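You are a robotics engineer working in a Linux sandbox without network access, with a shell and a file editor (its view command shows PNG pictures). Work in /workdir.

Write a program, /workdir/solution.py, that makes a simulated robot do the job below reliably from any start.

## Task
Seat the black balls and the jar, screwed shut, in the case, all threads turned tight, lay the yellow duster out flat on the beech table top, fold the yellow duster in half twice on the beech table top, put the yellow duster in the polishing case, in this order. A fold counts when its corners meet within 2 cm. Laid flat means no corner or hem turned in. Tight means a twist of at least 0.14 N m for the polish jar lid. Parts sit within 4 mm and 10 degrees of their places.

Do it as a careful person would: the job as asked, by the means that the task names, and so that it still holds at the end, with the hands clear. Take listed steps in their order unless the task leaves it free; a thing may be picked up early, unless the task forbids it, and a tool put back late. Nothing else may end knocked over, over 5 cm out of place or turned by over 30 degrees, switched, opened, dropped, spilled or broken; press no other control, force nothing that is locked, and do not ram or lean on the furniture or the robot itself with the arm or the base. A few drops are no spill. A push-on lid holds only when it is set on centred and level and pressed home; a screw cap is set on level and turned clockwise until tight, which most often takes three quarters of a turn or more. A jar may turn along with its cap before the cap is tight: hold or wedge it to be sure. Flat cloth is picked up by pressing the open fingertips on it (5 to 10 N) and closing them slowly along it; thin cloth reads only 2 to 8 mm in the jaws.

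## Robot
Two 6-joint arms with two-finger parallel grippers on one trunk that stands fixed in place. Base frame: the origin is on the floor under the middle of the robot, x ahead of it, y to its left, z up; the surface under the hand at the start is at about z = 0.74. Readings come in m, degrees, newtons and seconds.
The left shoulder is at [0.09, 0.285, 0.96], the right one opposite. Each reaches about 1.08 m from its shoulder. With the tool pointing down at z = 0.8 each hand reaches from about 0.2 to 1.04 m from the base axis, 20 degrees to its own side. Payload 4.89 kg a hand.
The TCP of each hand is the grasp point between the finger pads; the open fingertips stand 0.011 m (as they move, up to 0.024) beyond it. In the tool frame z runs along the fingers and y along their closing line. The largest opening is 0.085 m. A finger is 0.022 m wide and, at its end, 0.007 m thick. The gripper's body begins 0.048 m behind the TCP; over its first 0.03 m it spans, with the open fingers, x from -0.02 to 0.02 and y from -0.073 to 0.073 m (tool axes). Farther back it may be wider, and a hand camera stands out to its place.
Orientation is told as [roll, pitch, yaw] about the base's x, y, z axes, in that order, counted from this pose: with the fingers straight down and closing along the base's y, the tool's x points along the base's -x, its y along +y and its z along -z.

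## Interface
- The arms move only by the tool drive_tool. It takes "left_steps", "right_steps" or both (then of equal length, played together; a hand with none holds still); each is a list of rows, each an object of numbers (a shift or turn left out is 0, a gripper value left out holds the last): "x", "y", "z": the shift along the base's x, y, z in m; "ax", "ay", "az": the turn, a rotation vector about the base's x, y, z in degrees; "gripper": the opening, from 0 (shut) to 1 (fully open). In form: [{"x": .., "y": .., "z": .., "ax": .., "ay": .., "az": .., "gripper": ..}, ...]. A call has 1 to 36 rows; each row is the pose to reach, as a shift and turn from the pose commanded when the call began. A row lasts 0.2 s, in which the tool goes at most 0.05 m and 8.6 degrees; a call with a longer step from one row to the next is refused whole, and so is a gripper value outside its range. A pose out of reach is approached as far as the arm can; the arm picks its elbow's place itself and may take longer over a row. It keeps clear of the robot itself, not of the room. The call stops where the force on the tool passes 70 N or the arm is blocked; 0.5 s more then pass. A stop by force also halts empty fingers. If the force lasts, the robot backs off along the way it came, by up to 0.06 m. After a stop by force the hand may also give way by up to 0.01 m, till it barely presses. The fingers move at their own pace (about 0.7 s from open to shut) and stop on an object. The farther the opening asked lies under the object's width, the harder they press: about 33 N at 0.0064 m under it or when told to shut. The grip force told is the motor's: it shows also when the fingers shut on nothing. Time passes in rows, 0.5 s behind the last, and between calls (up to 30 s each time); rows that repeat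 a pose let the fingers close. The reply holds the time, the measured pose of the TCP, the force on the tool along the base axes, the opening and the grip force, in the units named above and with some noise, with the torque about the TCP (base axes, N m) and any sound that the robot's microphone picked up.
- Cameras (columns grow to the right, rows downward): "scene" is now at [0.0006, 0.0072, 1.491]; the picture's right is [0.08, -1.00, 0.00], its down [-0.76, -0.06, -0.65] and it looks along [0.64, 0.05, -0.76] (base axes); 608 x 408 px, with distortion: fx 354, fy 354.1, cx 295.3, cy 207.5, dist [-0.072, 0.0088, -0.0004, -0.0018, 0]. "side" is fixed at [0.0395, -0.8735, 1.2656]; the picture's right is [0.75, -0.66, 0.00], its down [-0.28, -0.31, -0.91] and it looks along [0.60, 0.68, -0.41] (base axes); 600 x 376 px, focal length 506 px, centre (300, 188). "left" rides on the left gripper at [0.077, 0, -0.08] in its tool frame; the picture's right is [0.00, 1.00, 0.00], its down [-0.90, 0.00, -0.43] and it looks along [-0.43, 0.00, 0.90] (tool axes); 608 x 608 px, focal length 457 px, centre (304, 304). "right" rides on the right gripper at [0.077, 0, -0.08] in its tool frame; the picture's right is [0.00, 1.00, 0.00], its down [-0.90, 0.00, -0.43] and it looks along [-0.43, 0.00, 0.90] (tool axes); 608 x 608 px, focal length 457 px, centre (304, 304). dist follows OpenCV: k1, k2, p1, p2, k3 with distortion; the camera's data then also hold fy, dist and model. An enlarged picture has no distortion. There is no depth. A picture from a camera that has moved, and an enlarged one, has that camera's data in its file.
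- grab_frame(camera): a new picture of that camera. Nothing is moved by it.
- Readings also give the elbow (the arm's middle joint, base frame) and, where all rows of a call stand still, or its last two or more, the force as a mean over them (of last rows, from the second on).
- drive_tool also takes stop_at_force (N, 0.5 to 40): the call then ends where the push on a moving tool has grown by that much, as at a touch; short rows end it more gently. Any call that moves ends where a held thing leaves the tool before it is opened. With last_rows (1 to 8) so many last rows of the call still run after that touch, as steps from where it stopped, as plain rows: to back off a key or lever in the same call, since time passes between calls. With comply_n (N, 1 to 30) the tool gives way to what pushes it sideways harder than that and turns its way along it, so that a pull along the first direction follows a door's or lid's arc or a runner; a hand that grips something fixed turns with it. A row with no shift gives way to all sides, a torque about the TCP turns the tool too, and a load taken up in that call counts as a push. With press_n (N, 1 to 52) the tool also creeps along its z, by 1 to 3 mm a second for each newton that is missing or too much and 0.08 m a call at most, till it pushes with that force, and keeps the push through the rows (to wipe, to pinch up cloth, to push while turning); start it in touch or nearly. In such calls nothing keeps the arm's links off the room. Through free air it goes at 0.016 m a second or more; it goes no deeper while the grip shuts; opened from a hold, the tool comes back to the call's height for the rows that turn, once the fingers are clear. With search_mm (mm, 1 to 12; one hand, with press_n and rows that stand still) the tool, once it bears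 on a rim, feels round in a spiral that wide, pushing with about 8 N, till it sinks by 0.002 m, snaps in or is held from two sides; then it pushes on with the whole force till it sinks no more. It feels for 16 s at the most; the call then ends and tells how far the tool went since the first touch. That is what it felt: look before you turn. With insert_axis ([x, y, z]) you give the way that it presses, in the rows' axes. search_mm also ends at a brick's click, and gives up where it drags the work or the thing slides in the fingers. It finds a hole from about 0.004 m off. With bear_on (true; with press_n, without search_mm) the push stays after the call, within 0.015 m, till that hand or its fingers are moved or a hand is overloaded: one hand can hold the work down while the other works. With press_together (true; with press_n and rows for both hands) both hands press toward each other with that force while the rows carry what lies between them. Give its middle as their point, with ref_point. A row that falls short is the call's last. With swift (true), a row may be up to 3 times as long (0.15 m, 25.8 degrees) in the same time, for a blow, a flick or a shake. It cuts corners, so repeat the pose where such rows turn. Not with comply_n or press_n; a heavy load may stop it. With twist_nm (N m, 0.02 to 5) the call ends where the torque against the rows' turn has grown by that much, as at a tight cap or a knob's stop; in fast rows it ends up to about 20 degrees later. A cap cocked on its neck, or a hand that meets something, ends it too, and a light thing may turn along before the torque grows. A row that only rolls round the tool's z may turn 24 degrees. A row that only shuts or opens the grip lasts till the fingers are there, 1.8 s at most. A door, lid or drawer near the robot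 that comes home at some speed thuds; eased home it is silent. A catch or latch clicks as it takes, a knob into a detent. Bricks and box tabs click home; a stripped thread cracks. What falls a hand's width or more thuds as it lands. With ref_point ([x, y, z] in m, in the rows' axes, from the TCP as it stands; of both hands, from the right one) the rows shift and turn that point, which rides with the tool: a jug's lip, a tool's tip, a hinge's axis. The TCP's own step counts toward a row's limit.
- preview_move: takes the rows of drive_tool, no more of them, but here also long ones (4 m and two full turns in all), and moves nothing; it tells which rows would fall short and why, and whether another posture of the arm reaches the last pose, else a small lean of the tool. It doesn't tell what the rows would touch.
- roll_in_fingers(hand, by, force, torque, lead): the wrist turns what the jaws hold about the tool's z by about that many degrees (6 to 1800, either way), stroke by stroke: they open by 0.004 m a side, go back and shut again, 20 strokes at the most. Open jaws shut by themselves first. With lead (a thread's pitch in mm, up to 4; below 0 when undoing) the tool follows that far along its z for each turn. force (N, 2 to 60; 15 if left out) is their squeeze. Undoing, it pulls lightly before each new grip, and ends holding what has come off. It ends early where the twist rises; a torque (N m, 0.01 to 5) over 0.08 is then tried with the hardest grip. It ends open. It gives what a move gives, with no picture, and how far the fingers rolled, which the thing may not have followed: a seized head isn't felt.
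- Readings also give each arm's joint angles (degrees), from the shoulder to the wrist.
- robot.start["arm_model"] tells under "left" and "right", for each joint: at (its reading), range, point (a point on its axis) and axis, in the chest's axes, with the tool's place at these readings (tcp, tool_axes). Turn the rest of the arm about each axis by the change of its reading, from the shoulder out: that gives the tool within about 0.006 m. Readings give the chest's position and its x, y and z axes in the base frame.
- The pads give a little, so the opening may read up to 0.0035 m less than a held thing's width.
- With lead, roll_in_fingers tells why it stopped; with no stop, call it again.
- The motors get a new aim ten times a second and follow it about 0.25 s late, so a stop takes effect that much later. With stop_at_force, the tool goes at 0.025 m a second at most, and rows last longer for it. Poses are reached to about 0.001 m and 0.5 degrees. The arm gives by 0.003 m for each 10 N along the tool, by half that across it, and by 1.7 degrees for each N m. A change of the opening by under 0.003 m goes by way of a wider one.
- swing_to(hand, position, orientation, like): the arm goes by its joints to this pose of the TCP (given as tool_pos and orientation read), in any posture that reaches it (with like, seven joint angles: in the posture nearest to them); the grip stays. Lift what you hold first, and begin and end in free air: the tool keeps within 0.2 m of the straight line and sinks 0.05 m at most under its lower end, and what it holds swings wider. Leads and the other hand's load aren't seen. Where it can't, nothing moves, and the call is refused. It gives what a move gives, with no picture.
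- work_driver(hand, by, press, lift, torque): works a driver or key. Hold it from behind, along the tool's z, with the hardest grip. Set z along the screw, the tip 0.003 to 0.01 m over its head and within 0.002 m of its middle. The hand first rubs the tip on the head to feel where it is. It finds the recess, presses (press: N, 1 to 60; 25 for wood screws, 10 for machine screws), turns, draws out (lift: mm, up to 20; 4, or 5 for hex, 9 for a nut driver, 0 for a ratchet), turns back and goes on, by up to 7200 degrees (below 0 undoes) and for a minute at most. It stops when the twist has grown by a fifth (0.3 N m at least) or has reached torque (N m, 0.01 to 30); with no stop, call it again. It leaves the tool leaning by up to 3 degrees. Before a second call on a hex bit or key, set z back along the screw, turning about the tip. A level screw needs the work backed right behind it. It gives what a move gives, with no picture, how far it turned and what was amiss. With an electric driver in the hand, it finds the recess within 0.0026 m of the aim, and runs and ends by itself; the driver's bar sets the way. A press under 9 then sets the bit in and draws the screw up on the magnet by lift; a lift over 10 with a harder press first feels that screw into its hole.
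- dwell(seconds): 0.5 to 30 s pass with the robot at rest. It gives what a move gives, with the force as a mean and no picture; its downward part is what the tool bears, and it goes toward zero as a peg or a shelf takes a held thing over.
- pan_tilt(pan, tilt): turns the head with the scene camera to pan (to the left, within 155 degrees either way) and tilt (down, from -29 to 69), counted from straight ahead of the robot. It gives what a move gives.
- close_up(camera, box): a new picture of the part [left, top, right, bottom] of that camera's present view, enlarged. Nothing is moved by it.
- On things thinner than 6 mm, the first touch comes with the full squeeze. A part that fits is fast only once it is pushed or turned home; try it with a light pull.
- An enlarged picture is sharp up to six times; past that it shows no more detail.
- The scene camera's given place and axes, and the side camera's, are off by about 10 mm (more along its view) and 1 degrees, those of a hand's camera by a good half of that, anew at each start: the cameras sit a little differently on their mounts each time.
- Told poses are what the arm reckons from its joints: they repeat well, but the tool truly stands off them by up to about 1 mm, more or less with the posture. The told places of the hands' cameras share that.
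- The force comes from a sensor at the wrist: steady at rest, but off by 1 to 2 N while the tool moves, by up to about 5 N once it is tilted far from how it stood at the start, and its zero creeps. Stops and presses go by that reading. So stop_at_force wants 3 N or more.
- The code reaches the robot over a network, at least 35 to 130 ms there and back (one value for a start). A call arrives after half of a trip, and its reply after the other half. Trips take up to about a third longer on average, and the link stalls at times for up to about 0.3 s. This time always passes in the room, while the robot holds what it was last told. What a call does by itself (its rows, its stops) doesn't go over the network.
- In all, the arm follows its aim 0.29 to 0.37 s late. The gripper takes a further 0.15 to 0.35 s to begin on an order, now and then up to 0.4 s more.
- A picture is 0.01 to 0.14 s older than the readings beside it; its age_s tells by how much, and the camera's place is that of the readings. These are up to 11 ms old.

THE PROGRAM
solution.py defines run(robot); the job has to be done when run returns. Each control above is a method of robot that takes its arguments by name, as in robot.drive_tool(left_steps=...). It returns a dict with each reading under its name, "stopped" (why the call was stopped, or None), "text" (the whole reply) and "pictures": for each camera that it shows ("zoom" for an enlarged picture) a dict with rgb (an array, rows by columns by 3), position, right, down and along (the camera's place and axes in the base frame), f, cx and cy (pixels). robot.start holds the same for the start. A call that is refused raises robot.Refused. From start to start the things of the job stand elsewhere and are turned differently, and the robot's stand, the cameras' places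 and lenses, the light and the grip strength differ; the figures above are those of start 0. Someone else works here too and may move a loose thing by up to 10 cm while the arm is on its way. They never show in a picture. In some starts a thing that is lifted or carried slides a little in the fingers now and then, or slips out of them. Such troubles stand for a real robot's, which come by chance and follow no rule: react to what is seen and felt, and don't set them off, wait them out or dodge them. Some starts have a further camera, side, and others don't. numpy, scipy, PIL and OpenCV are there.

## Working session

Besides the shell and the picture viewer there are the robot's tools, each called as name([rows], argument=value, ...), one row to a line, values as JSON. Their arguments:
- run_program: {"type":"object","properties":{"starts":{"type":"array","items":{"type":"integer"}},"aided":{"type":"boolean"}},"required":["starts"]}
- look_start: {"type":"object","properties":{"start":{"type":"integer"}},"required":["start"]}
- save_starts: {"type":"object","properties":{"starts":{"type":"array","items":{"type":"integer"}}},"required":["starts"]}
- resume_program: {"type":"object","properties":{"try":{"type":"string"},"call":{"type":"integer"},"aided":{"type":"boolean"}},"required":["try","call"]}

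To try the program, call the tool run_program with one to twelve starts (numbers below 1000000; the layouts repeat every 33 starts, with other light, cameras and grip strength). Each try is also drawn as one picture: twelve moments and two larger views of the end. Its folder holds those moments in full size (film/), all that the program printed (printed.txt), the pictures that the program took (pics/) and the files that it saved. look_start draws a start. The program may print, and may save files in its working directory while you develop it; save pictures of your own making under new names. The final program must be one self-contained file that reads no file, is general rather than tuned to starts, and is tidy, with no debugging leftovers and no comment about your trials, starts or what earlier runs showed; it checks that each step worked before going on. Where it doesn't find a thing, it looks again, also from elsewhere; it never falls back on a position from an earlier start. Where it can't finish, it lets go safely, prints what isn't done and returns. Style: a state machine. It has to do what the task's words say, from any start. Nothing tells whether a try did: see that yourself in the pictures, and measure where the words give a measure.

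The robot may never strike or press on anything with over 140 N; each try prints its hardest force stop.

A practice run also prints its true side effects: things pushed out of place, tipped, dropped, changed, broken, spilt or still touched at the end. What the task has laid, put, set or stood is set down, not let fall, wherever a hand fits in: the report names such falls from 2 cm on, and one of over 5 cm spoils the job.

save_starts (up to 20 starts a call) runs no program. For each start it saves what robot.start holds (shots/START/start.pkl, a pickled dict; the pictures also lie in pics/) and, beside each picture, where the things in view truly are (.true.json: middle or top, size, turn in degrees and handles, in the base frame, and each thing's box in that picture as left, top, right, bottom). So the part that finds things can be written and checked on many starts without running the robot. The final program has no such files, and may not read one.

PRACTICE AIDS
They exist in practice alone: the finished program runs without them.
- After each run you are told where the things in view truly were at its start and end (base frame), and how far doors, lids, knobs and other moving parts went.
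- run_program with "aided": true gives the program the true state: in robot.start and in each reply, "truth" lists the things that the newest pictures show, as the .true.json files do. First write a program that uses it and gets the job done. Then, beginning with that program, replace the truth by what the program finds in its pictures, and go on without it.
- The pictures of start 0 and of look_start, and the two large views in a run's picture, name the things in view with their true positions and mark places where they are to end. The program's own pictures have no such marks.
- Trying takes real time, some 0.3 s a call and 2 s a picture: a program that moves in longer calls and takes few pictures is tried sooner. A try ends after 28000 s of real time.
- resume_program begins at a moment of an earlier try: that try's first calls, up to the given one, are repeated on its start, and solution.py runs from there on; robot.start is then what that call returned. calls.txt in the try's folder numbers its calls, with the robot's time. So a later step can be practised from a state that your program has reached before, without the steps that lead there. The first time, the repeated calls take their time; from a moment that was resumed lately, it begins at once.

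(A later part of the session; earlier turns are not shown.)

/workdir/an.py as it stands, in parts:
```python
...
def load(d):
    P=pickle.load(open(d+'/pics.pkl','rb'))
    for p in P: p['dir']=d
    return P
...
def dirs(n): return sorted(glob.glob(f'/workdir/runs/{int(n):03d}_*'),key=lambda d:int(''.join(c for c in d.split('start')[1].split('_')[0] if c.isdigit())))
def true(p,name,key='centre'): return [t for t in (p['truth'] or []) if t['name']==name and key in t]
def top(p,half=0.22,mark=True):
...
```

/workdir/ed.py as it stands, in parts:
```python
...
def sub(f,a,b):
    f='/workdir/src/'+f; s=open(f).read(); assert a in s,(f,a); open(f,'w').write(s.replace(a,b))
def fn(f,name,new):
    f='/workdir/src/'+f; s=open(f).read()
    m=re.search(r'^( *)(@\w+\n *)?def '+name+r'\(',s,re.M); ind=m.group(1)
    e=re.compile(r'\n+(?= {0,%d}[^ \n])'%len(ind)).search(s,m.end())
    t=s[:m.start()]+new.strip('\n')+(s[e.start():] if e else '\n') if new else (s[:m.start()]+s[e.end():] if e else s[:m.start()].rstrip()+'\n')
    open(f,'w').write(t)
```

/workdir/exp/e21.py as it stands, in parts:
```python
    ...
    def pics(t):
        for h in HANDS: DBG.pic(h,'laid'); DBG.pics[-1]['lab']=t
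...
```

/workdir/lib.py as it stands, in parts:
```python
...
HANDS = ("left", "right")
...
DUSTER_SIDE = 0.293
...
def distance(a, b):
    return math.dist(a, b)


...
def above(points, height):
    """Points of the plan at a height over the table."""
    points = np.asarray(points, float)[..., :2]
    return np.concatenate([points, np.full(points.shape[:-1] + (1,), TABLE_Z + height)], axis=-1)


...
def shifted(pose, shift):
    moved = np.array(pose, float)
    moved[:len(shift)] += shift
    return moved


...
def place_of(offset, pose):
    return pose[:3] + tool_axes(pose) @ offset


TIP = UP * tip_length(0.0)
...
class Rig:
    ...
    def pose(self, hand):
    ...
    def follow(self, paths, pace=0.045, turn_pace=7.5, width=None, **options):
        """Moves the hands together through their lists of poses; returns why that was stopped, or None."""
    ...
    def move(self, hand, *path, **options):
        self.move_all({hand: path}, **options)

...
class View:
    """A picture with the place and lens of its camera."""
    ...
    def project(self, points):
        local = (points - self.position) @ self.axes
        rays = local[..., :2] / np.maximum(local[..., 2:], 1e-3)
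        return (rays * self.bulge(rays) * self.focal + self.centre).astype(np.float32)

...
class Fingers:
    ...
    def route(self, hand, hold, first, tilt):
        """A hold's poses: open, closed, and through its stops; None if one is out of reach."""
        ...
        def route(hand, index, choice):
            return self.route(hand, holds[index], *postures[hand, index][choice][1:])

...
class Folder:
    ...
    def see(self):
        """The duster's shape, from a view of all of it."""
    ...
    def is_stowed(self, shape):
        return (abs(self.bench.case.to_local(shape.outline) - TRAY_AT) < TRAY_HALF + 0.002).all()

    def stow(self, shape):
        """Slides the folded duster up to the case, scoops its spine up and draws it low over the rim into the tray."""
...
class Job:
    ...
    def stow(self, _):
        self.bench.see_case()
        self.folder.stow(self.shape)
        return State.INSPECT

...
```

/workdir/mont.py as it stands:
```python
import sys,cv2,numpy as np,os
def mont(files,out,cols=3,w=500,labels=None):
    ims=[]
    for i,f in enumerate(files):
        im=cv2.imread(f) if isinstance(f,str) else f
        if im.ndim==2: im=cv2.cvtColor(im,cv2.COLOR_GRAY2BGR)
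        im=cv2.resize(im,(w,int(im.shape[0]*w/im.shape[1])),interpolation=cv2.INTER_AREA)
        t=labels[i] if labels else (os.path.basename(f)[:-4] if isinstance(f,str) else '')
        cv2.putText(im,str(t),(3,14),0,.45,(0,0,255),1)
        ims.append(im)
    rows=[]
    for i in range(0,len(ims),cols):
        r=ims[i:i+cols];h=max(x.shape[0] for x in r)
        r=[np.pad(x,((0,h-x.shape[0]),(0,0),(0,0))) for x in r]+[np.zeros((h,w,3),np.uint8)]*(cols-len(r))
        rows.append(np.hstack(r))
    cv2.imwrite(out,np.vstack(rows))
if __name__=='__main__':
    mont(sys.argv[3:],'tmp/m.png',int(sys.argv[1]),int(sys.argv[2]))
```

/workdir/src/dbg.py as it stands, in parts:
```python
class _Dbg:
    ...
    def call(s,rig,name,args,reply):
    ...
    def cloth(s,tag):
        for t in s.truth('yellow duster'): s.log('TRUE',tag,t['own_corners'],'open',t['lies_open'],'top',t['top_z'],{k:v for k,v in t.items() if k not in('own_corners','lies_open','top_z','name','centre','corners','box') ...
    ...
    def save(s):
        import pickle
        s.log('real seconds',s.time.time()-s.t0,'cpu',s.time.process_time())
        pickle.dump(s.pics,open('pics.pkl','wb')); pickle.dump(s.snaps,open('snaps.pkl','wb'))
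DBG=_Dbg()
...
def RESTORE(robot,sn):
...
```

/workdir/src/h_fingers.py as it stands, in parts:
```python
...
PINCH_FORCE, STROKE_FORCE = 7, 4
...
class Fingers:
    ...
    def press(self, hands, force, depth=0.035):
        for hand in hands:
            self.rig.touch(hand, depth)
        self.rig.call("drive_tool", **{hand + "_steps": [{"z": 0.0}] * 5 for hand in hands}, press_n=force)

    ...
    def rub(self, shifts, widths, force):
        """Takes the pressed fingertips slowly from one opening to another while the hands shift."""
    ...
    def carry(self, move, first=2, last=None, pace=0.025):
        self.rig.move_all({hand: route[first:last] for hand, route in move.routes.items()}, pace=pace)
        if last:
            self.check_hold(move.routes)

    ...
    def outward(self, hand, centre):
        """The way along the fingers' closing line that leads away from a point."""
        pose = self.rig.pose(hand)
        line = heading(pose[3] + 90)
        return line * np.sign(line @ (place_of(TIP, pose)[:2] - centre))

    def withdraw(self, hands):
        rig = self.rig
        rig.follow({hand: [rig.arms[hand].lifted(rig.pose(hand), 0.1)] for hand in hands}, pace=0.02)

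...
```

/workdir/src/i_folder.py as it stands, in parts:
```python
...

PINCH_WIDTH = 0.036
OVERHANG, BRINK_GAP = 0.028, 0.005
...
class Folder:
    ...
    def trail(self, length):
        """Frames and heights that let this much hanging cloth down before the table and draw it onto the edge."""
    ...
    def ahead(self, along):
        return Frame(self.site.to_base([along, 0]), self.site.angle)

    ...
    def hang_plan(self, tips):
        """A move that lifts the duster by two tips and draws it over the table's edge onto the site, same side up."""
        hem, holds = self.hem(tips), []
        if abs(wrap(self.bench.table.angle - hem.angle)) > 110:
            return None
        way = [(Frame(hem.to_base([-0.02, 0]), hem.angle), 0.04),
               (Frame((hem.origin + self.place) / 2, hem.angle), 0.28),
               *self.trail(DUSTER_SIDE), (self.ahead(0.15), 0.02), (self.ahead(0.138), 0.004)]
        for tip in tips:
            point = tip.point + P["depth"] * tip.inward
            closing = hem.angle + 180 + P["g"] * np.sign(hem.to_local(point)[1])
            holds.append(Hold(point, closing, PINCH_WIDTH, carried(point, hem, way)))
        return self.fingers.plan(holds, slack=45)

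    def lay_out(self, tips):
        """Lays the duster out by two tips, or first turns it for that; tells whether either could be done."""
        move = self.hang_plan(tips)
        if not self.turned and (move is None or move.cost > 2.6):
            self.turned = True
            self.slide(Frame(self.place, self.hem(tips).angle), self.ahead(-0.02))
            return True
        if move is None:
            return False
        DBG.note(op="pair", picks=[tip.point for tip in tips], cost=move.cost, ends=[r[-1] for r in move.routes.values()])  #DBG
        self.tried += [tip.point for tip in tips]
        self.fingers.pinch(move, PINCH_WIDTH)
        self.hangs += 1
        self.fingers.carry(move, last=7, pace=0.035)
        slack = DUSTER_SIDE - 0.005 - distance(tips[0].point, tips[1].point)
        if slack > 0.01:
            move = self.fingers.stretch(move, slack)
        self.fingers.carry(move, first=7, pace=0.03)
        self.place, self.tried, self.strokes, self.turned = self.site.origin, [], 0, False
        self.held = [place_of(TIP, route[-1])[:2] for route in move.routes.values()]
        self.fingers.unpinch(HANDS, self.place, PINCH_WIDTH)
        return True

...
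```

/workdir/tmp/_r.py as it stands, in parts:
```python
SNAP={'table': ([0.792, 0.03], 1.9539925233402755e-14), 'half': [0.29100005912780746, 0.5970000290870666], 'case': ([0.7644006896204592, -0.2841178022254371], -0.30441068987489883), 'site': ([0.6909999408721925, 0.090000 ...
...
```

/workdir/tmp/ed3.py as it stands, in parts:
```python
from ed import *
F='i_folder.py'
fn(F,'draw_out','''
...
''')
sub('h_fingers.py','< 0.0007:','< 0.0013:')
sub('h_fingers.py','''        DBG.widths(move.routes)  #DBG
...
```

```bash
cd /workdir && cat exp/e23.py exp/e18.py exp/full.py tmp/r.sh tmp/c3.py an.py res.py ed.py build.py
```

```text
def run(robot):
    rig,b,f=RESTORE(robot,SNAP); F=f.fingers; f.site=f.choose_site()
    try:
        sh=f.see(); C=sh.corners(); T=sorted(sorted(sh.tips(),key=lambda t:-t.merit)[:4],key=lambda t:t.point[1])
        T=sorted(sorted(sh.tips(),key=lambda t:-t.merit)[:4],key=lambda t:-t.point[0])
        f.lay_out(T[:2]); sh=f.see(); f.fold_once(sh)
        while f.folds==1: f.fold_twice(f.see())
        for i in range(3):
            sh=f.see()
            if f.is_stowed(sh): break
            f.stow(sh)
        else: f.see()
    finally: DBG.save()
def run(robot):
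    rig,b,f=RESTORE(robot,SNAP); job=Job(robot); job.rig,job.bench,job.folder,job.packer=rig,b,f,Packer(b); job.first=State.FOLD_ONCE
    def hook(j,s):
        if s is State.SPREAD: raise SystemExit
    DBG.hook=hook
    try: job.shape=f.see(); job.run()
    except SystemExit: pass
    finally: DBG.save()
def run(robot):
    job=Job(robot); DBG.rig=job.rig; DBG.on=True
    def hook(j,s):
        if j.rig.readings['time']>1500 and s is State.SPREAD: raise SystemExit
    DBG.hook=hook
    try: job.run()
    except SystemExit: print('CUT')
    finally: DBG.save()
D=$(ls -d runs/* | tail -1); export D
grep -h "TRUE\|NOTE" $D/log.txt | grep -v "NOTE folds" | sed 's/ top .*//' | cut -c1-170; C=${C:-7} W=${W:-230} python3 - < tmp/show.py
from an import *
ims=[];lab=[]
for d in dirs(30):
    if num(d) not in('46','53','56'): continue
    P=load(d); on=False
    for p in P:
        if p.get('op')=='fold1': on=True
        if on and p['tag'] in('duster','pinched','laid'):
            K=K_(p); print(num(d),p['n'],p['tag'],p.get('op',''),np.round((K-[*K[:,:2].mean(0),.74])*1000).astype(int).tolist(), true(p,'yellow duster')[0]['top_z'],true(p,'yellow duster')[0]['lies_open'],p.get('widths'))
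            if p['tag']=='duster' and p['folds']==2 and p.get('op') in('stow',None): ims.append(top(p,.11)); lab.append(num(d))
print(true(p,'yellow duster'))
mont(ims,'tmp/m.png',6,300,lab)
import sys,pickle,glob,json,os
sys.path.insert(0,'/workdir')
from lib import *
from mont import mont
def load(d):
    P=pickle.load(open(d+'/pics.pkl','rb'))
    for p in P: p['dir']=d
    return P
def view(p):
    q=dict(p['pic']);q['rgb']=cv2.imdecode(q['rgb'],1)
    return View(q) if p['pose'] is None else View.of_hand(q,p['pose'],p['mount'])
def dirs(n): return sorted(glob.glob(f'/workdir/runs/{int(n):03d}_*'),key=lambda d:int(''.join(c for c in d.split('start')[1].split('_')[0] if c.isdigit())))
def true(p,name,key='centre'): return [t for t in (p['truth'] or []) if t['name']==name and key in t]
def top(p,half=0.22,mark=True):
    v=view(p);c=v.ground([304,226]);s=find_duster(v,c)
    if s: c=s.centre
    pl=Plan(v,c,half,0.001,0.002);im=pl.rgb[...,::-1].copy()
    if mark:
        for t in true(p,'yellow duster'):
            for k in t['own_corners']: cv2.circle(im,tuple(map(int,pl.to_cells(v.ground(v.project(np.array(k)),0.002)))),3,(255,0,0),-1)
        for k in p.get('picks',[]): cv2.circle(im,tuple(map(int,pl.to_cells(k))),9,(0,0,255),2)
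    return np.ascontiguousarray(im.transpose(1,0,2)[::-1,::-1])
def states(n,cols=6,w=160,sel=None):
    ims=[];lab=[]
    for d in dirs(n):
        s=d.split('start')[1]
        if sel and s not in sel: continue
        P=[p for p in load(d) if p['tag']=='duster']
        r=[top(p) for p in P];l=[f"{s} #{p['n']}" for p in P]
        k=-len(r)%cols;ims+=r+[np.zeros((10,10,3),'u1')]*k;lab+=l+['']*k
    return ims,lab
def num(d): return d.split('start')[1]
def gaps(K):
    D=cdist(K,K)*1000; return round(min(max(D[0,1],D[2,3]),max(D[0,3],D[1,2]))),round(D.max())
def steps(n,keep=lambda s:True,cols=12,w=150,half=0.2,sel=None):
    ims=[];lab=[]
    for d in dirs(n):
        if not os.path.exists(d+'/pics.pkl') or sel and int(num(d)) not in sel: continue
        P=[p for p in load(d) if 'step' in p and keep(p['step'])]
        r=[top(p,half) for p in P];l=[]
        for p in P:
            t=true(p,'yellow duster'); l.append(f"{num(d)} {p['step']} "+(f"{t[0]['lies_open']} "+('' if p['step'][0]=='s' else str(gaps(t[0]['own_corners'])[t[0]['lies_open']<.38])) if t else ''))
        k=-len(r)%cols;ims+=r+[np.zeros((10,10,3),'u1')]*k;lab+=l+['']*k
    mont(ims,'tmp/m.png',cols,w,lab)
def seq(n,keep=lambda s:True,cols=17,w=115,half=0.19,sel=None):
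    ims=[];lab=[]
    for d in dirs(n):
        if not os.path.exists(d+'/pics.pkl') or sel and int(num(d)) not in sel: continue
        P=[p for p in load(d) if p['tag']=='duster' and keep(p)]
        r=[top(p,half) for p in P];l=[]
        for i,p in enumerate(P):
            op=p.get('op','')
            l.append((num(d)+' ' if i==0 else '')+(p.get('variant','pair')+'f'*bool(p.get('flips'))+'s'*('stretch' in p) if op=='pair' else op)+'!'*('setback' in p)+'L'*(min(p.get('widths2',[1]))<.0007))
        k=-len(r)%cols;ims+=r+[np.zeros((10,10,3),'u1')]*k;lab+=l+['']*k
    mont(ims,'tmp/m.png',cols,w,lab)
def K_(p): t=true(p,'yellow duster'); return np.array(t[0]['own_corners']) if t else np.zeros((4,3))
def shape_(p): v=view(p); return find_duster(v,v.ground([304,226]))
def seq(n,keep=lambda s:True,cols=17,w=115,half=0.19,sel=None,pad=True):
    ims=[];lab=[]
    for d in dirs(n):
        if not os.path.exists(d+'/pics.pkl') or sel and int(num(d)) not in sel: continue
        P=[p for p in load(d) if p['tag']=='duster' and keep(p)]
        r=[top(p,half) for p in P];l=[(num(d)+' ' if i==0 else '')+p.get('op','')+'!'*('setback' in p) for i,p in enumerate(P)]
        k=-len(r)%cols*pad;ims+=r+[np.zeros((10,10,3),'u1')]*k;lab+=l+['']*k
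    mont(ims,'tmp/m.png',cols,w,lab)
def q_(p):
    K=K_(p); return round(1000*np.linalg.norm(K-np.roll(K,1,0),axis=1).min()) if p['folds']==0 else gaps(K)[p['folds']-1]
def report(n):
    for d in dirs(n):
        if not os.path.exists(d+'/pics.pkl'): print(num(d),'none'); continue
        P=[p for p in load(d) if p['tag']=='duster']
        print(num(d),' '.join('%s %s%s'%(q_(p) if p['truth'] else '',p.get('op','-'),'!'*('setback' in p)) for p in P))
        T=Counter(l.strip().replace('Setback in ','')[:95] for l in open(d+'/printed.txt')); print('    ',' | '.join(f'{v}x {k}' for k,v in T.items()))
def cstate(p):
    if 'cs' not in p:
        s=shape_(p); K=K_(p); p['cs']=None
        if s and s.cover>.86 and K.any():
            C=s.corners(); j=cdist(K[:,:2],C).argmin(1)
            if len(set(j))==4: p['cs']=[(round(1000*distance(k[:2],C[i])),round(1000*(k[2]-.741)),round(-1000*depth_in(s.outline,C[i])),C[i]) for k,i in zip(K,j)]
    return p['cs']
def trans(ns):
    import collections
    R=collections.defaultdict(list)
    for n in ns:
      for d in dirs(n):
        if not os.path.exists(d+'/pics.pkl'): continue
        P=[p for p in load(d) if p['tag']=='duster']
        for a,b in zip(P,P[1:]):
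            op=a.get('op')
            if op is None or 'setback' in a or not cstate(b): continue
            op=a.get('variant',op)+'f'*bool(a.get('flips')) if op!='smooth' else op
            for i in range(4):
                held=cdist([K_(a)[i,:2]],a['picks']).min()<.06
                if op=='smooth' and not held: continue
                R[op,bool(held)].append((cstate(a)[i][:2] if cstate(a) else None,cstate(b)[i][:2]))
    return R
import sys,pickle,build
d,n,exp=sys.argv[1:4]
S=pickle.load(open(f'/workdir/runs/{d}/snaps.pkl','rb')); print(list(S))
open('/workdir/tmp/_r.py','w').write('SNAP='+repr(S[int(n)])+'\n'+open(exp).read())
build.build('dbg','/workdir/tmp/_r.py'); build.build('dbg',None,'lib.py')
import re
def sub(f,a,b):
    f='/workdir/src/'+f; s=open(f).read(); assert a in s,(f,a); open(f,'w').write(s.replace(a,b))
def fn(f,name,new):
    f='/workdir/src/'+f; s=open(f).read()
    m=re.search(r'^( *)(@\w+\n *)?def '+name+r'\(',s,re.M); ind=m.group(1)
    e=re.compile(r'\n+(?= {0,%d}[^ \n])'%len(ind)).search(s,m.end())
    t=s[:m.start()]+new.strip('\n')+(s[e.start():] if e else '\n') if new else (s[:m.start()]+s[e.end():] if e else s[:m.start()].rstrip()+'\n')
    open(f,'w').write(t)
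import sys,glob
def build(mode='dbg',extra=None,out='solution.py'):
    t=''.join(open(f).read() for f in sorted(glob.glob('/workdir/src/[a-z]_*.py')))
    if mode=='final': t=''.join(l for l in t.splitlines(True) if '#DBG' not in l)
    else: t+=open('/workdir/src/dbg.py').read()
    if extra: t+='\n'+open(extra).read()
    import symtable,builtins
    top=symtable.symtable(t,'s','exec'); known={x.get_name() for x in top.get_symbols() if x.is_assigned() or x.is_imported() or x.is_namespace()}|set(dir(builtins))
    def walk(tb):
        for x in tb.get_symbols():
            if x.is_global() and x.is_referenced() and x.get_name() not in known: print('UNDEFINED',x.get_name(),'in',tb.get_name())
        for c in tb.get_children(): walk(c)
    walk(top)
    open('/workdir/'+out,'w').write(t)
if __name__=='__main__':
    build(*sys.argv[1:]); build('dbg',None,'lib.py')
```

```bash
cd /workdir && cat tmp/show.py; cat > tmp/x.py <<'E'
from an import *
ims=[];lab=[]
for n in (34,35):
    P=[p for p in load(dirs(n)[0]) if p['tag']=='duster']
    for p in P[:3]:
        ims.append(top(p,.2)); lab.append(f"{n} {p['n']}")
    print(true(P[1],'yellow duster'))
mont(ims,'tmp/m.png',3,420,lab)
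E
python3 - < tmp/x.py; sed -n 8,32p runs/035*/log.txt | cut -c1-330
```

```text
from an import *
import os
P=load(os.environ['D']);ims=[];lab=[]
for p in P:
    if p['tag']=='duster': ims.append(top(p,0.19))
    elif p['tag'] in('pinched','laid'): ims.append(cv2.imdecode(p['pic']['rgb'],1)[150:,60:518,::-1].copy())
    elif p['tag'].startswith('side'):
        v=view(p);t=true(p,'yellow duster')
        if not t: continue
        u=v.project(np.array(t[0]['centre']));ims.append(cv2.resize(cv2.getRectSubPix(v.rgb[...,::-1].copy(),(150,150),tuple(map(float,u))),(300,300)))
    else: continue
    lab.append(f"{p['n']} {p.get('lab',p.get('op',''))}")
mont(ims,'tmp/m.png',int(os.environ.get('C',5)),int(os.environ.get('W',300)),lab)
[{'name': 'yellow duster', 'centre': [0.695, 0.116, 0.744], 'corners': [[0.532, 0.105, 0.748], [0.742, -0.069, 0.741], [0.866, 0.188, 0.753], [0.632, 0.275, 0.751]], 'top_z': 0.763, 'own_corners': [[0.866, 0.188, 0.753], [0.632, 0.275, 0.751], [0.532, 0.105, 0.748], [0.742, -0.069, 0.741]], 'lies_open': 0.77}]
[{'name': 'yellow duster', 'centre': [0.713, 0.12, 0.742], 'corners': [[0.563, -0.016, 0.741], [0.838, -0.037, 0.742], [0.846, 0.254, 0.743], [0.58, 0.275, 0.741]], 'top_z': 0.755, 'own_corners': [[0.838, -0.037, 0.742], [0.846, 0.254, 0.743], [0.58, 0.275, 0.741], [0.563, -0.016, 0.741]], 'lies_open': 0.92}]
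#5 t382.0   . drive_tool {'right_steps': 5, 'left_steps': 5} l [0.8167, 0.2198, 0.7784] [-69.2, 0.0, 0.2] w 0.0361 g 0.0000 F [0.3, 0.3, 0.3] Tz -0.0200 r [0.8149, -0.0346, 0.778] [70.9, -0.1, -0.1] w 0.0356 g 0.2000 F [0.0, 0.8, 0.0] Tz 0.0300 
#6 t384.0   . drive_tool {'right_steps': 12, 'stop_at_force': 4.0} r [0.8159, -0.0344, 0.7646] [70.9, -0.0, -0.1] w 0.0356 g 0.2000 F [0.1, 0.4, 0.9] Tz 0.0100 stopped in row 7 (right hand): the force on the tool changed by as much as was asked; the commanded pose now lies on the row's line, as far along as the tool got
#7 t386.0   . drive_tool {'left_steps': 12, 'stop_at_force': 4.0} l [0.8168, 0.2198, 0.7648] [-69.2, 0.1, 0.1] w 0.0361 g 0.7000 F [0.4, 0.2, 1.1] Tz -0.0100 stopped in row 7 (left hand): the force on the tool changed by as much as was asked; the commanded pose now lies on the row's line, as far along as the tool got
#8 t387.6   . drive_tool {'right_steps': 5, 'left_steps': 5, 'press_n': 7} l [0.817, 0.2198, 0.7646] [-69.2, 0.2, 0.2] w 0.0364 g 0.2000 F [-0.7, 0.2, 7.2] Tz -0.0200 r [0.815, -0.0342, 0.7642] [70.9, 0.1, -0.1] w 0.0361 g 0.8000 F [-1.2, -1.0, 6.8] Tz 0.0200 
#9 t391.1   . drive_tool {'right_steps': 12, 'left_steps': 12, 'press_n': 7} l [0.8009, 0.213, 0.7657] [-69.3, 0.4, 0.0] w 0.0028 g 21.8000 F [1.7, 1.8, 6.8] Tz -0.0300 r [0.7988, -0.0285, 0.7655] [70.8, 0.1, 0.1] w 0.0020 g 13.6000 F [2.1, -0.1, 5.9] Tz 0.0300 
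#10 t392.6   . drive_tool {'right_steps': 4, 'left_steps': 4} l [0.7999, 0.2139, 0.7688] [-69.3, 0.1, -0.1] w 0.0028 g 21.7000 F [0.2, -0.3, 0.4] Tz -0.0400 r [0.7982, -0.0285, 0.7686] [70.9, -0.2, 0.2] w 0.0020 g 13.3000 F [0.7, 0.4, -0.4] Tz -0.0100 
#11 t395.2   . drive_tool {'right_steps': 10, 'left_steps': 10} l [0.7292, 0.2121, 1.0435] [-68.8, -0.1, 0.4] w 0.0020 g 21.6000 F [-0.3, 0.0, -0.6] Tz -0.0300 r [0.727, -0.0286, 1.0442] [70.8, -0.1, -0.3] w 0.0020 g 13.5000 F [0.6, 0.4, -0.7] Tz 0.0000 
#12 t403.1   . drive_tool {'right_steps': 36, 'left_steps': 36} l [0.7136, 0.2288, 0.7941] [-70.3, 0.2, -0.3] w 0.0020 g 21.5000 F [-0.4, -0.1, 0.1] Tz -0.0200 r [0.7078, -0.0117, 0.7932] [70.4, 0.3, -0.1] w 0.0020 g 13.3000 F [0.1, 0.0, -0.1] Tz 0.0100 
#13 t405.4   . drive_tool {'right_steps': 8, 'left_steps': 8} l [0.798, 0.2282, 0.7683] [-70.3, 0.2, -0.3] w 0.0020 g 22.0000 F [-0.4, -0.5, 1.2] Tz 0.0000 r [0.7918, -0.0119, 0.7681] [70.4, 0.4, -0.1] w 0.0020 g 13.5000 F [0.2, 0.7, -0.2] Tz 0.0200 
#14 t406.6   . drive_tool {'left_steps': 12, 'stop_at_force': 4.0} l [0.7984, 0.2283, 0.767] [-70.3, 0.1, -0.3] w 0.0020 g 21.9000 F [-1.0, -0.2, 1.6] Tz 0.0000 stopped in row 3 (left hand): the force on the tool changed by as much as was asked; the commanded pose now lies on the row's line, as far along as the tool got
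#15 t407.9   . drive_tool {'right_steps': 12, 'stop_at_force': 4.0} r [0.7919, -0.0122, 0.7661] [70.4, 0.3, -0.1] w 0.0020 g 13.5000 F [-0.1, 0.7, 1.0] Tz -0.0100 stopped in row 3 (right hand): the force on the tool changed by as much as was asked; the commanded pose now lies on the row's line, as far along as the tool got
#16 t409.5   . drive_tool {'left_steps': 5, 'right_steps': 5, 'press_n': 5} l [0.7985, 0.2281, 0.7667] [-70.3, 0.2, -0.2] w 0.0020 g 21.7000 F [-0.3, 0.1, 4.1] Tz -0.0200 r [0.792, -0.0121, 0.7659] [70.4, 0.3, -0.2] w 0.0020 g 13.9000 F [-1.1, 0.0, 5.8] Tz 0.0000 
#17 t413.4   . drive_tool {'left_steps': 12, 'right_steps': 12, 'press_n': 5} l [0.8265, 0.2375, 0.764] [-70.5, 0.1, -0.6] w 0.0400 g 0.0000 F [-1.7, -0.9, 4.4] Tz -0.0100 r [0.8197, -0.0219, 0.764] [70.4, 0.1, 0.1] w 0.0400 g 0.3000 F [-1.3, 2.1, 3.8] Tz -0.0200 
#18 t414.9   . drive_tool {'left_steps': 4, 'right_steps': 4} l [0.8264, 0.2383, 0.8385] [-70.4, 0.2, -0.5] w 0.0395 g 0.0000 F [0.0, 0.7, -0.2] Tz -0.0200 r [0.8206, -0.0222, 0.8376] [70.4, 0.3, -0.1] w 0.0395 g 0.0000 F [0.2, 0.6, -0.6] Tz 0.0300 
#19 t419.0   . drive_tool {'left_steps': 16, 'right_steps': 16} l [0.7062, 0.1077, 1.1655] [-14.9, -9.9, 2.7] w 0.0851 g 0.1000 F [0.3, 0.7, -0.4] Tz 0.0200 r [0.5233, -0.5447, 1.0394] [-31.2, -0.1, -0.2] w 0.0851 g 0.0000 F [0.2, 0.5, -0.6] Tz 0.0000 
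#20 t420.1   . dwell {'seconds': 0.5} 
#21 t420.1   . grab_frame {'camera': 'left'} pic 1
#21 t420.1 TRUE seen [[0.838, -0.037, 0.742], [0.846, 0.254, 0.743], [0.58, 0.275, 0.741], [0.563, -0.016, 0.741]] open 0.9200 top 0.7550 {}
#21 t420.1 NOTE folds 0 cover 0.9292
#21 t420.1 NOTE op fold1 picks [[0.7113, 0.2473], [0.7025, -0.0067]] cost 0.6059
#22 t426.3   . drive_tool {'left_steps': 18, 'right_steps': 18} l [0.7116, 0.2472, 0.8601] [-92.0, 0.1, -0.2] w 0.0319 g 0.1000 F [0.5, 0.3, 0.1] Tz -0.0200 r [0.7026, -0.0063, 0.8601] [88.2, -0.2, -0.1] w 0.0316 g 0.1000 F [0.3, 0.3, -0.2] Tz 0.0100 
#23 t428.0   . drive_tool {'left_steps': 5, 'right_steps': 5} l [0.7106, 0.2477, 0.7772] [-92.0, -0.0, -0.2] w 0.0319 g 0.2000 F [-0.2, 0.7, 0.5] Tz -0.0100 r [0.7025, -0.0071, 0.7782] [88.1, -0.2, -0.1] w 0.0316 g 0.0000 F [0.2, 0.2, -0.1] Tz 0.0300 
#24 t429.8   . drive_tool {'left_steps': 12, 'stop_at_force': 4.0} l [0.7114, 0.2476, 0.765] [-92.0, 0.1, -0.2] w 0.0325 g 0.5000 F [-0.2, 0.5, 0.7] Tz -0.0100 stopped in row 6 (left hand): the force on the tool changed by as much as was asked; the commanded pose now lies on the row's line, as far along as the tool got
#25 t431.8   . drive_tool {'right_steps': 12, 'stop_at_force': 4.0} r [0.7025, -0.0066, 0.765] [88.1, -0.2, -0.1] w 0.0319 g 0.1000 F [0.4, 0.2, 0.9] Tz 0.0200 stopped in row 7 (right hand): the force on the tool changed by as much as was asked; the commanded pose now lies on the row's line, as far along as the tool got
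#26 t433.5   . drive_tool {'left_steps': 5, 'right_steps': 5, 'press_n': 7} l [0.7115, 0.2476, 0.7648] [-92.0, 0.1, -0.1] w 0.0325 g 0.1000 F [-1.6, 0.7, 6.7] Tz 0.0000 r [0.7027, -0.0065, 0.7648] [88.1, -0.1, -0.1] w 0.0319 g 0.8000 F [-1.2, -0.3, 7.7] Tz 0.0300 
```

View /workdir/tmp/m.png

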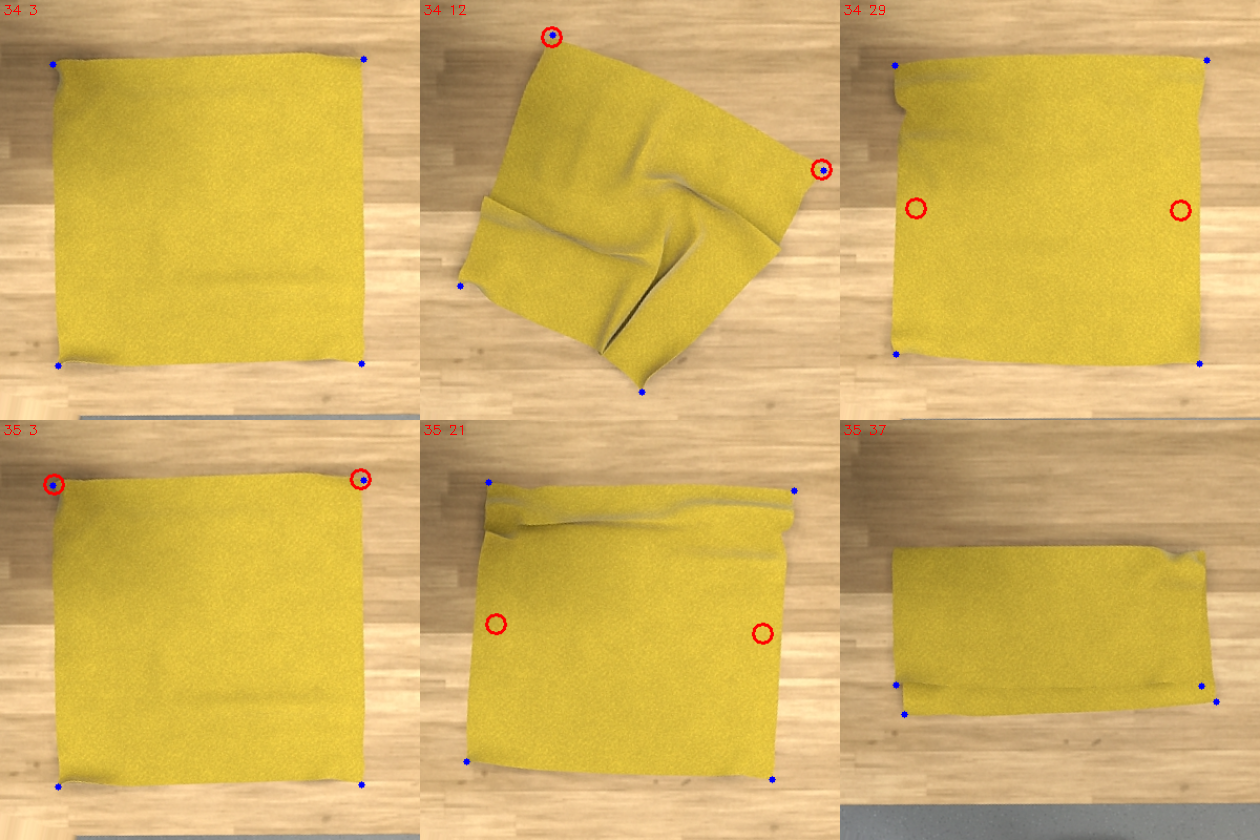

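```bash
cd /workdir && cat > tmp/x.py <<'E'
from ed import *
fn('h_fingers.py','unpinch','''
    def unpinch(self, centre, width, pull):
        """Presses both hands down, opens them outward and drags the cloth on, which draws the pinched folds flat."""
        rig = self.rig
        self.press(HANDS, STROKE_FORCE + 1)
        shifts = {hand: self.outward(hand, centre) * (width / 2 + 0.008) for hand in HANDS}
        self.rub(shifts, (0.004, width + 0.004), STROKE_FORCE + 1)
        rig.follow({hand: [shifted(rig.pose(hand), pull)] for hand in HANDS}, pace=0.012, press_n=STROKE_FORCE + 1)
        self.withdraw(HANDS)
''')
sub('i_folder.py','self.fingers.unpinch(HANDS, self.place, PINCH_WIDTH)','self.fingers.unpinch(self.ahead(-0.1).origin, PINCH_WIDTH, PULL * self.site.axes[0])')
sub('i_folder.py','*self.trail(DUSTER_SIDE), (self.ahead(0.15), 0.02), (self.ahead(0.138), 0.004)]','*self.trail(DUSTER_SIDE), (self.ahead(0.13 - PULL), 0.02), (self.ahead(0.12 - PULL), 0.004),\n               (self.ahead(0.145), 0.004)]')
sub('i_folder.py','self.fingers.carry(move, first=7, pace=0.03)','self.fingers.carry(move, first=7, last=-4, pace=0.03)')
sub('i_folder.py','PINCH_WIDTH = 0.036','PINCH_WIDTH, PULL = 0.036, 0.07')
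E
python3 - < tmp/x.py; python3 res.py 018_start78 182 exp/e23.py
```

```text
[110, 125, 144, 163, 182, 200, 216, 238]
```

resume_program(try="018_start78", call=182, aided=true)

```text
start 78: the program ran to its end; ended at 594 s after 103 calls; force stops 0; side effects: none; picture: runs/036_start78/film.png
truly, at the start (base frame, m): polish jar middle [0.708, -0.464, 0.763], turned -115.0 degrees; black ball middle [0.599, -0.207, 0.746], turned -95.0 degrees; black ball middle [0.578, -0.326, 0.751], turned -79.0 degrees; polish jar lid middle [0.672, -0.104, 0.746], turned -151.0 degrees; yellow duster middle [0.776, 0.351, 0.762], its own corners [[0.786, 0.357, 0.74], [0.767, 0.25, 0.742], [0.723, 0.362, 0.765], [0.825, 0.466, 0.741]], 23% lying open; beech table top top [0.793, 0.03, 0.74], turned 90.0 degrees; polishing case top [0.729, -0.285, 0.745], turned -90.0 degrees; ball rest middle [0.571, -0.306, 0.744], turned 23.0 degrees; polishing case middle [0.763, -0.285, 0.75], turned -90.0 degrees
truly, at the end (base frame, m): polish jar middle [0.856, -0.285, 0.767], turned -92.0 degrees; black ball middle [0.599, -0.207, 0.746], turned -95.0 degrees; black ball middle [0.578, -0.326, 0.751], turned -79.0 degrees; polish jar lid middle [0.856, -0.285, 0.788], turned 105.0 degrees; yellow duster middle [0.728, -0.276, 0.748], its own corners [[0.789, -0.194, 0.746], [0.795, -0.219, 0.758], [0.785, -0.193, 0.755], [0.789, -0.196, 0.747]], 26% lying open; beech table top top [0.793, 0.03, 0.74], turned 90.0 degrees; polishing case top [0.73, -0.285, 0.745], turned -90.0 degrees; polishing case middle [0.764, -0.285, 0.75], turned -90.0 degrees
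truly, parts that move: light switch rocker turns from -7 (shut) to 7 (open) degrees: 7 at the start, 7 to 7 on the way, 7 at the end
```

```bash
cd /workdir && C=5 W=300 bash tmp/r.sh
```

```text
#3 t374.5 TRUE seen [[0.837, -0.05, 0.753], [0.832, 0.24, 0.752], [0.55, 0.236, 0.748], [0.551, -0.052, 0.741]] open 0.9800
#3 t374.5 NOTE op pair picks [[0.842, -0.0507], [0.8373, 0.2408]] cost 0.1645 ends [[0.7988, -0.0121, 0.7678, 70.0, 0.0, 0.0], [0.8048, 0.2289, 0.7678, -70.0, 0.0, -0.0]]
#22 t420.8 TRUE seen [[0.822, -0.039, 0.744], [0.824, 0.256, 0.747], [0.529, 0.259, 0.741], [0.528, -0.032, 0.741]] open 1.0000
#22 t420.8 NOTE op fold1 picks [[0.6771, 0.2416], [0.6771, -0.0157]] cost 0.5516
#38 t461.4 TRUE seen [[0.6, -0.042, 0.741], [0.598, 0.256, 0.741], [0.6, 0.257, 0.744], [0.6, -0.035, 0.742]] open 0.5000
#38 t461.4 NOTE op slide cost 0.0000
#53 t489.3 TRUE seen [[0.617, 0.358, 0.741], [0.622, 0.646, 0.722], [0.622, 0.651, 0.726], [0.618, 0.365, 0.742]] open 0.5100
#53 t489.3 NOTE op fold2 picks [[0.6899, 0.3598], [0.6921, 0.6477]]
#57 t498.6 TRUE pinched [[0.617, 0.358, 0.741], [0.625, 0.652, 0.73], [0.624, 0.656, 0.736], [0.618, 0.365, 0.742]] open 0.5200
#60 t508.3 TRUE laid [[0.617, 0.358, 0.741], [0.623, 0.365, 0.753], [0.625, 0.358, 0.751], [0.617, 0.365, 0.742]] open 0.2700
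#66 t516.1 TRUE seen [[0.617, 0.358, 0.741], [0.621, 0.366, 0.756], [0.624, 0.358, 0.751], [0.617, 0.365, 0.742]] open 0.2700
#66 t516.1 NOTE op slide cost 0.0000
#76 t542.0 TRUE seen [[0.806, 0.065, 0.741], [0.802, 0.058, 0.755], [0.799, 0.066, 0.75], [0.806, 0.059, 0.742]] open 0.2500
#76 t542.0 NOTE op stow picks [[0.7307, -0.0816]]
#88 t571.5 TRUE pinched [[0.809, 0.075, 0.741], [0.804, 0.066, 0.755], [0.804, 0.076, 0.75], [0.809, 0.07, 0.742]] open 0.2500
#102 t593.4 TRUE seen [[0.789, -0.194, 0.746], [0.795, -0.219, 0.758], [0.785, -0.193, 0.755], [0.789, -0.196, 0.747]] open 0.2600
```

View /workdir/tmp/m.png

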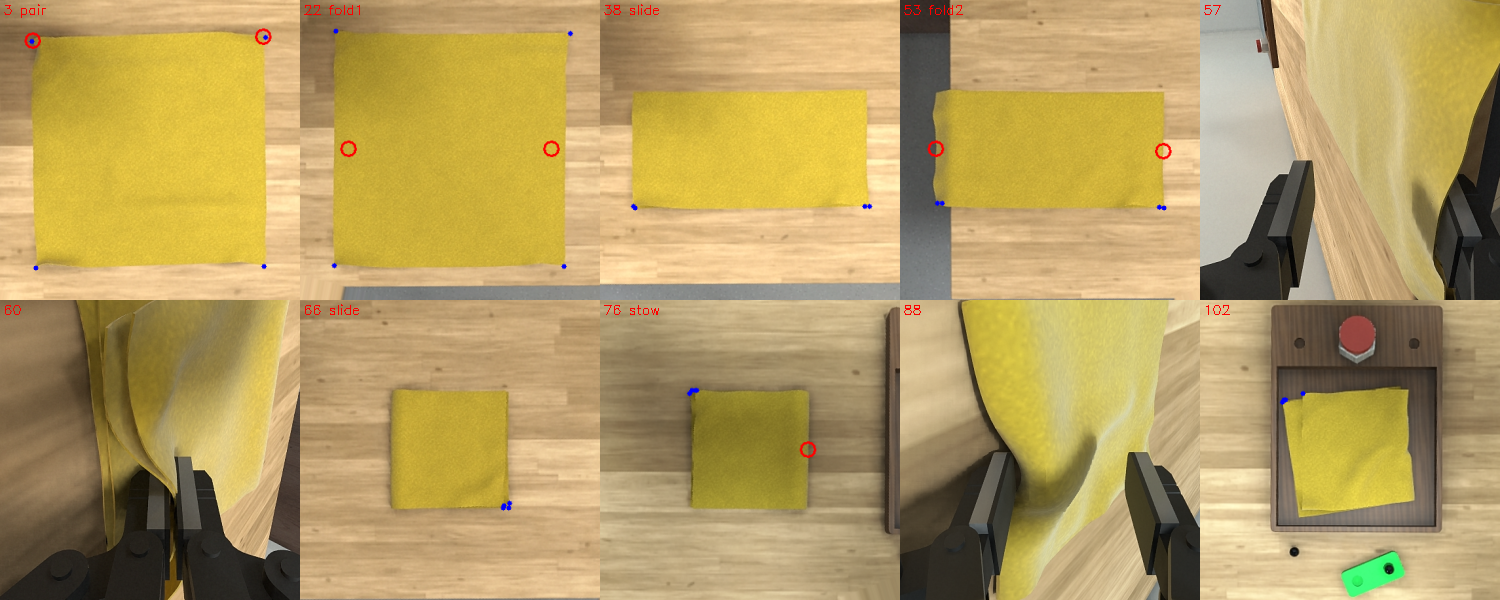

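```bash
cd /workdir && cat >> src/dbg.py <<'E'
def _zoom(point,cam='scene',half=0.2,lab=''):
    rig=DBG.rig
    if cam not in DBG.flips: DBG.flips[cam]=View(rig.call('grab_frame',camera=cam)['pictures'][cam]); DBG.pics[-1]['tag']='x'
    v=DBG.flips[cam]; q=above(point,0.02); u=v.project(q); r=half*v.picture['f']/distance(q,v.picture['position']); H,W=v.rgb.shape[:2]
    rig.call('close_up',camera=cam,box=[int(max(0,u[0]-r)),int(max(0,u[1]-.7*r)),int(min(W-1,u[0]+r)),int(min(H-1,u[1]+.7*r))]); DBG.pics[-1].update(tag='zoom',lab=lab); DBG.cloth('zoom '+lab)
DBG.zoom=_zoom
E
sed -i "s/^    elif p\['tag'\].startswith('side'):/    elif p['tag']=='zoom': ims.append(cv2.imdecode(p['pic']['rgb'],1)[...,::-1].copy())\n&/" tmp/show.py
cat > exp/e24.py <<'E'
def run(robot):
    rig,b,f=RESTORE(robot,SNAP); F=f.fingers
    def carry(move,first=2,last=None,pace=0.025):
        (h,route),=move.routes.items()
        for i in range(first,len(route),2):
            rig.move(h,*route[max(first,i-1):i+1],pace=pace); DBG.zoom(place_of(TIP,route[i])[:2]+(0,.05),half=.15,lab=str(i))
    F.carry=carry
    try:
        for i in range(3):
            sh=f.see()
            if f.is_stowed(sh): break
            f.spine=-90; f.stow(sh)
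    finally: DBG.save()
E
python3 res.py 036_start78 76 exp/e24.py; sed -n '255,265p' runs/036_start78/calls.txt | cut -c1-150; wc -l runs/036_start78/calls.txt; grep -n "^#8[5-9]\|^#9[0-5]" runs/036_start78/log.txt | cut -c1-200; cat mont.py
```

```text
[3, 22, 38, 53, 66, 76, 102]
255 535.4 s drive_tool
256 537.1 s drive_tool
257 540.9 s drive_tool
258 542.0 s dwell
259 542.1 s grab_frame
260 547.2 s drive_tool
261 548.9 s drive_tool
262 551.5 s drive_tool
263 553.1 s drive_tool
264 558.6 s drive_tool
265 560.1 s drive_tool
285 runs/036_start78/calls.txt
105:#85 t567.4   . drive_tool {'right_steps': 4} r [0.7313, -0.0993, 0.7886] [-0.3, 0.2, 49.2] w 0.0451 g 0.1000 F [1.1, 0.6, -1.3] Tz 0.1800 
106:#86 t569.4   . drive_tool {'right_steps': 7, 'stop_at_force': 4.0} r [0.7311, -0.0992, 0.7762] [-0.3, 0.2, 49.1] w 0.0451 g 0.0000 F [0.4, 1.5, 0.8] Tz 0.1000 stopped in row 7 (right hand): the fo
107:#87 t571.5   . drive_tool {'right_steps': 7} r [0.7308, -0.0573, 0.7766] [-0.3, 0.2, 49.1] w 0.0451 g 0.1000 F [0.5, 0.3, -1.0] Tz 0.0900 
108:#88 t571.5   . grab_frame {'camera': 'right'} pic 10
109:#88 t571.5 TRUE pinched [[0.809, 0.075, 0.741], [0.804, 0.066, 0.755], [0.804, 0.076, 0.75], [0.809, 0.07, 0.742]] open 0.2500 top 0.7640 {}
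110:#89 t574.7   . drive_tool {'right_steps': 12} r [0.7309, -0.0743, 0.776] [-0.1, 0.1, 48.9] w 0.0020 g 21.5000 F [0.8, 1.0, -1.0] Tz 0.1200 
111:#90 t580.7   . drive_tool {'right_steps': 27} r [0.7299, -0.361, 0.7717] [-0.1, 0.1, 49.1] w 0.0025 g 21.8000 F [0.5, 1.5, 1.3] Tz 0.1100 
112:#91 t582.0   . drive_tool {'right_steps': 3} r [0.7302, -0.3613, 0.7756] [-0.1, 0.1, 49.0] w 0.0165 g 0.1000 F [0.5, 0.9, -0.7] Tz 0.0800 
113:#92 t583.3   . drive_tool {'right_steps': 3} r [0.73, -0.3829, 0.7906] [-0.1, 0.1, 49.1] w 0.0165 g 0.1000 F [0.8, 0.8, -1.0] Tz 0.1200 
114:#93 t584.5   . drive_tool {'right_steps': 3} r [0.7299, -0.383, 0.8404] [-0.1, 0.1, 49.0] w 0.0165 g 0.1000 F [0.8, 0.8, -1.4] Tz 0.1100 
115:#94 t587.2   . drive_tool {'left_steps': 10, 'right_steps': 10} l [0.5234, 0.5449, 1.0399] [31.1, 0.1, 0.2] w 0.0851 g 0.0000 F [0.0, 0.1, 0.0] Tz -0.0200 r [0.754, -0.2842, 1.1644] [-0.1, -11.9, 
116:#95 t588.3   . dwell {'seconds': 0.5} 
import sys,cv2,numpy as np,os
def mont(files,out,cols=3,w=500,labels=None):
    ims=[]
    for i,f in enumerate(files):
        im=cv2.imread(f) if isinstance(f,str) else f
        if im.ndim==2: im=cv2.cvtColor(im,cv2.COLOR_GRAY2BGR)
        im=cv2.resize(im,(w,int(im.shape[0]*w/im.shape[1])),interpolation=cv2.INTER_AREA)
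        t=labels[i] if labels else (os.path.basename(f)[:-4] if isinstance(f,str) else '')
        cv2.putText(im,str(t),(3,14),0,.45,(0,0,255),1)
        ims.append(im)
    rows=[]
    for i in range(0,len(ims),cols):
        r=ims[i:i+cols];h=max(x.shape[0] for x in r)
        r=[np.pad(x,((0,h-x.shape[0]),(0,0),(0,0))) for x in r]+[np.zeros((h,w,3),np.uint8)]*(cols-len(r))
        rows.append(np.hstack(r))
    cv2.imwrite(out,np.vstack(rows))
if __name__=='__main__':
    mont(sys.argv[3:],'tmp/m.png',int(sys.argv[1]),int(sys.argv[2]))
```

resume_program(try="036_start78", call=259, aided=true)

```text
start 78: the program ran to its end; ended at 600 s after 42 calls; force stops 0; side effects: none; picture: runs/037_start78/film.png
truly, at the start (base frame, m): polish jar middle [0.708, -0.464, 0.763], turned -115.0 degrees; black ball middle [0.599, -0.207, 0.746], turned -95.0 degrees; black ball middle [0.578, -0.326, 0.751], turned -79.0 degrees; polish jar lid middle [0.672, -0.104, 0.746], turned -151.0 degrees; yellow duster middle [0.776, 0.351, 0.762], its own corners [[0.786, 0.357, 0.74], [0.767, 0.25, 0.742], [0.723, 0.362, 0.765], [0.825, 0.466, 0.741]], 23% lying open; beech table top top [0.793, 0.03, 0.74], turned 90.0 degrees; polishing case top [0.729, -0.285, 0.745], turned -90.0 degrees; ball rest middle [0.571, -0.306, 0.744], turned 23.0 degrees; polishing case middle [0.763, -0.285, 0.75], turned -90.0 degrees
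truly, at the end (base frame, m): polish jar middle [0.856, -0.285, 0.767], turned -92.0 degrees; black ball middle [0.599, -0.207, 0.746], turned -95.0 degrees; black ball middle [0.578, -0.326, 0.751], turned -79.0 degrees; polish jar lid middle [0.856, -0.285, 0.788], turned 105.0 degrees; yellow duster middle [0.731, -0.278, 0.748], its own corners [[0.797, -0.198, 0.746], [0.803, -0.228, 0.757], [0.791, -0.198, 0.755], [0.797, -0.201, 0.747]], 27% lying open; beech table top top [0.793, 0.03, 0.74], turned 90.0 degrees; polishing case top [0.73, -0.285, 0.745], turned -90.0 degrees; polishing case middle [0.764, -0.285, 0.75], turned -90.0 degrees
truly, parts that move: light switch rocker turns from -7 (shut) to 7 (open) degrees: 7 at the start, 7 to 7 on the way, 7 at the end
```

```bash
cd /workdir && C=5 W=320 bash tmp/r.sh
```

```text
#3 t545.5 TRUE seen [[0.806, 0.065, 0.741], [0.802, 0.058, 0.755], [0.799, 0.066, 0.75], [0.806, 0.059, 0.742]] open 0.2500
#3 t545.5 NOTE op stow picks [[0.7307, -0.0814]]
#15 t573.8 TRUE pinched [[0.808, 0.07, 0.741], [0.803, 0.061, 0.755], [0.802, 0.071, 0.75], [0.808, 0.065, 0.742]] open 0.2500
#19 t577.9 TRUE zoom 2 [[0.808, 0.07, 0.741], [0.804, 0.049, 0.755], [0.802, 0.07, 0.75], [0.808, 0.065, 0.742]] open 0.2600
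#21 t579.5 TRUE zoom 4 [[0.804, 0.039, 0.741], [0.802, 0.016, 0.753], [0.798, 0.04, 0.75], [0.804, 0.034, 0.742]] open 0.2300
#23 t581.5 TRUE zoom 6 [[0.803, -0.044, 0.741], [0.802, -0.068, 0.753], [0.797, -0.043, 0.75], [0.803, -0.049, 0.742]] open 0.2300
#25 t583.5 TRUE zoom 8 [[0.797, -0.101, 0.741], [0.802, -0.127, 0.751], [0.79, -0.101, 0.75], [0.797, -0.106, 0.742]] open 0.2400
#27 t585.8 TRUE zoom 10 [[0.797, -0.187, 0.759], [0.803, -0.213, 0.757], [0.791, -0.188, 0.765], [0.797, -0.19, 0.758]] open 0.2600
#29 t587.0 TRUE zoom 12 [[0.797, -0.198, 0.746], [0.803, -0.229, 0.757], [0.792, -0.198, 0.755], [0.797, -0.202, 0.747]] open 0.2600
#41 t599.9 TRUE seen [[0.797, -0.198, 0.746], [0.803, -0.228, 0.757], [0.791, -0.198, 0.755], [0.797, -0.201, 0.747]] open 0.2700
```

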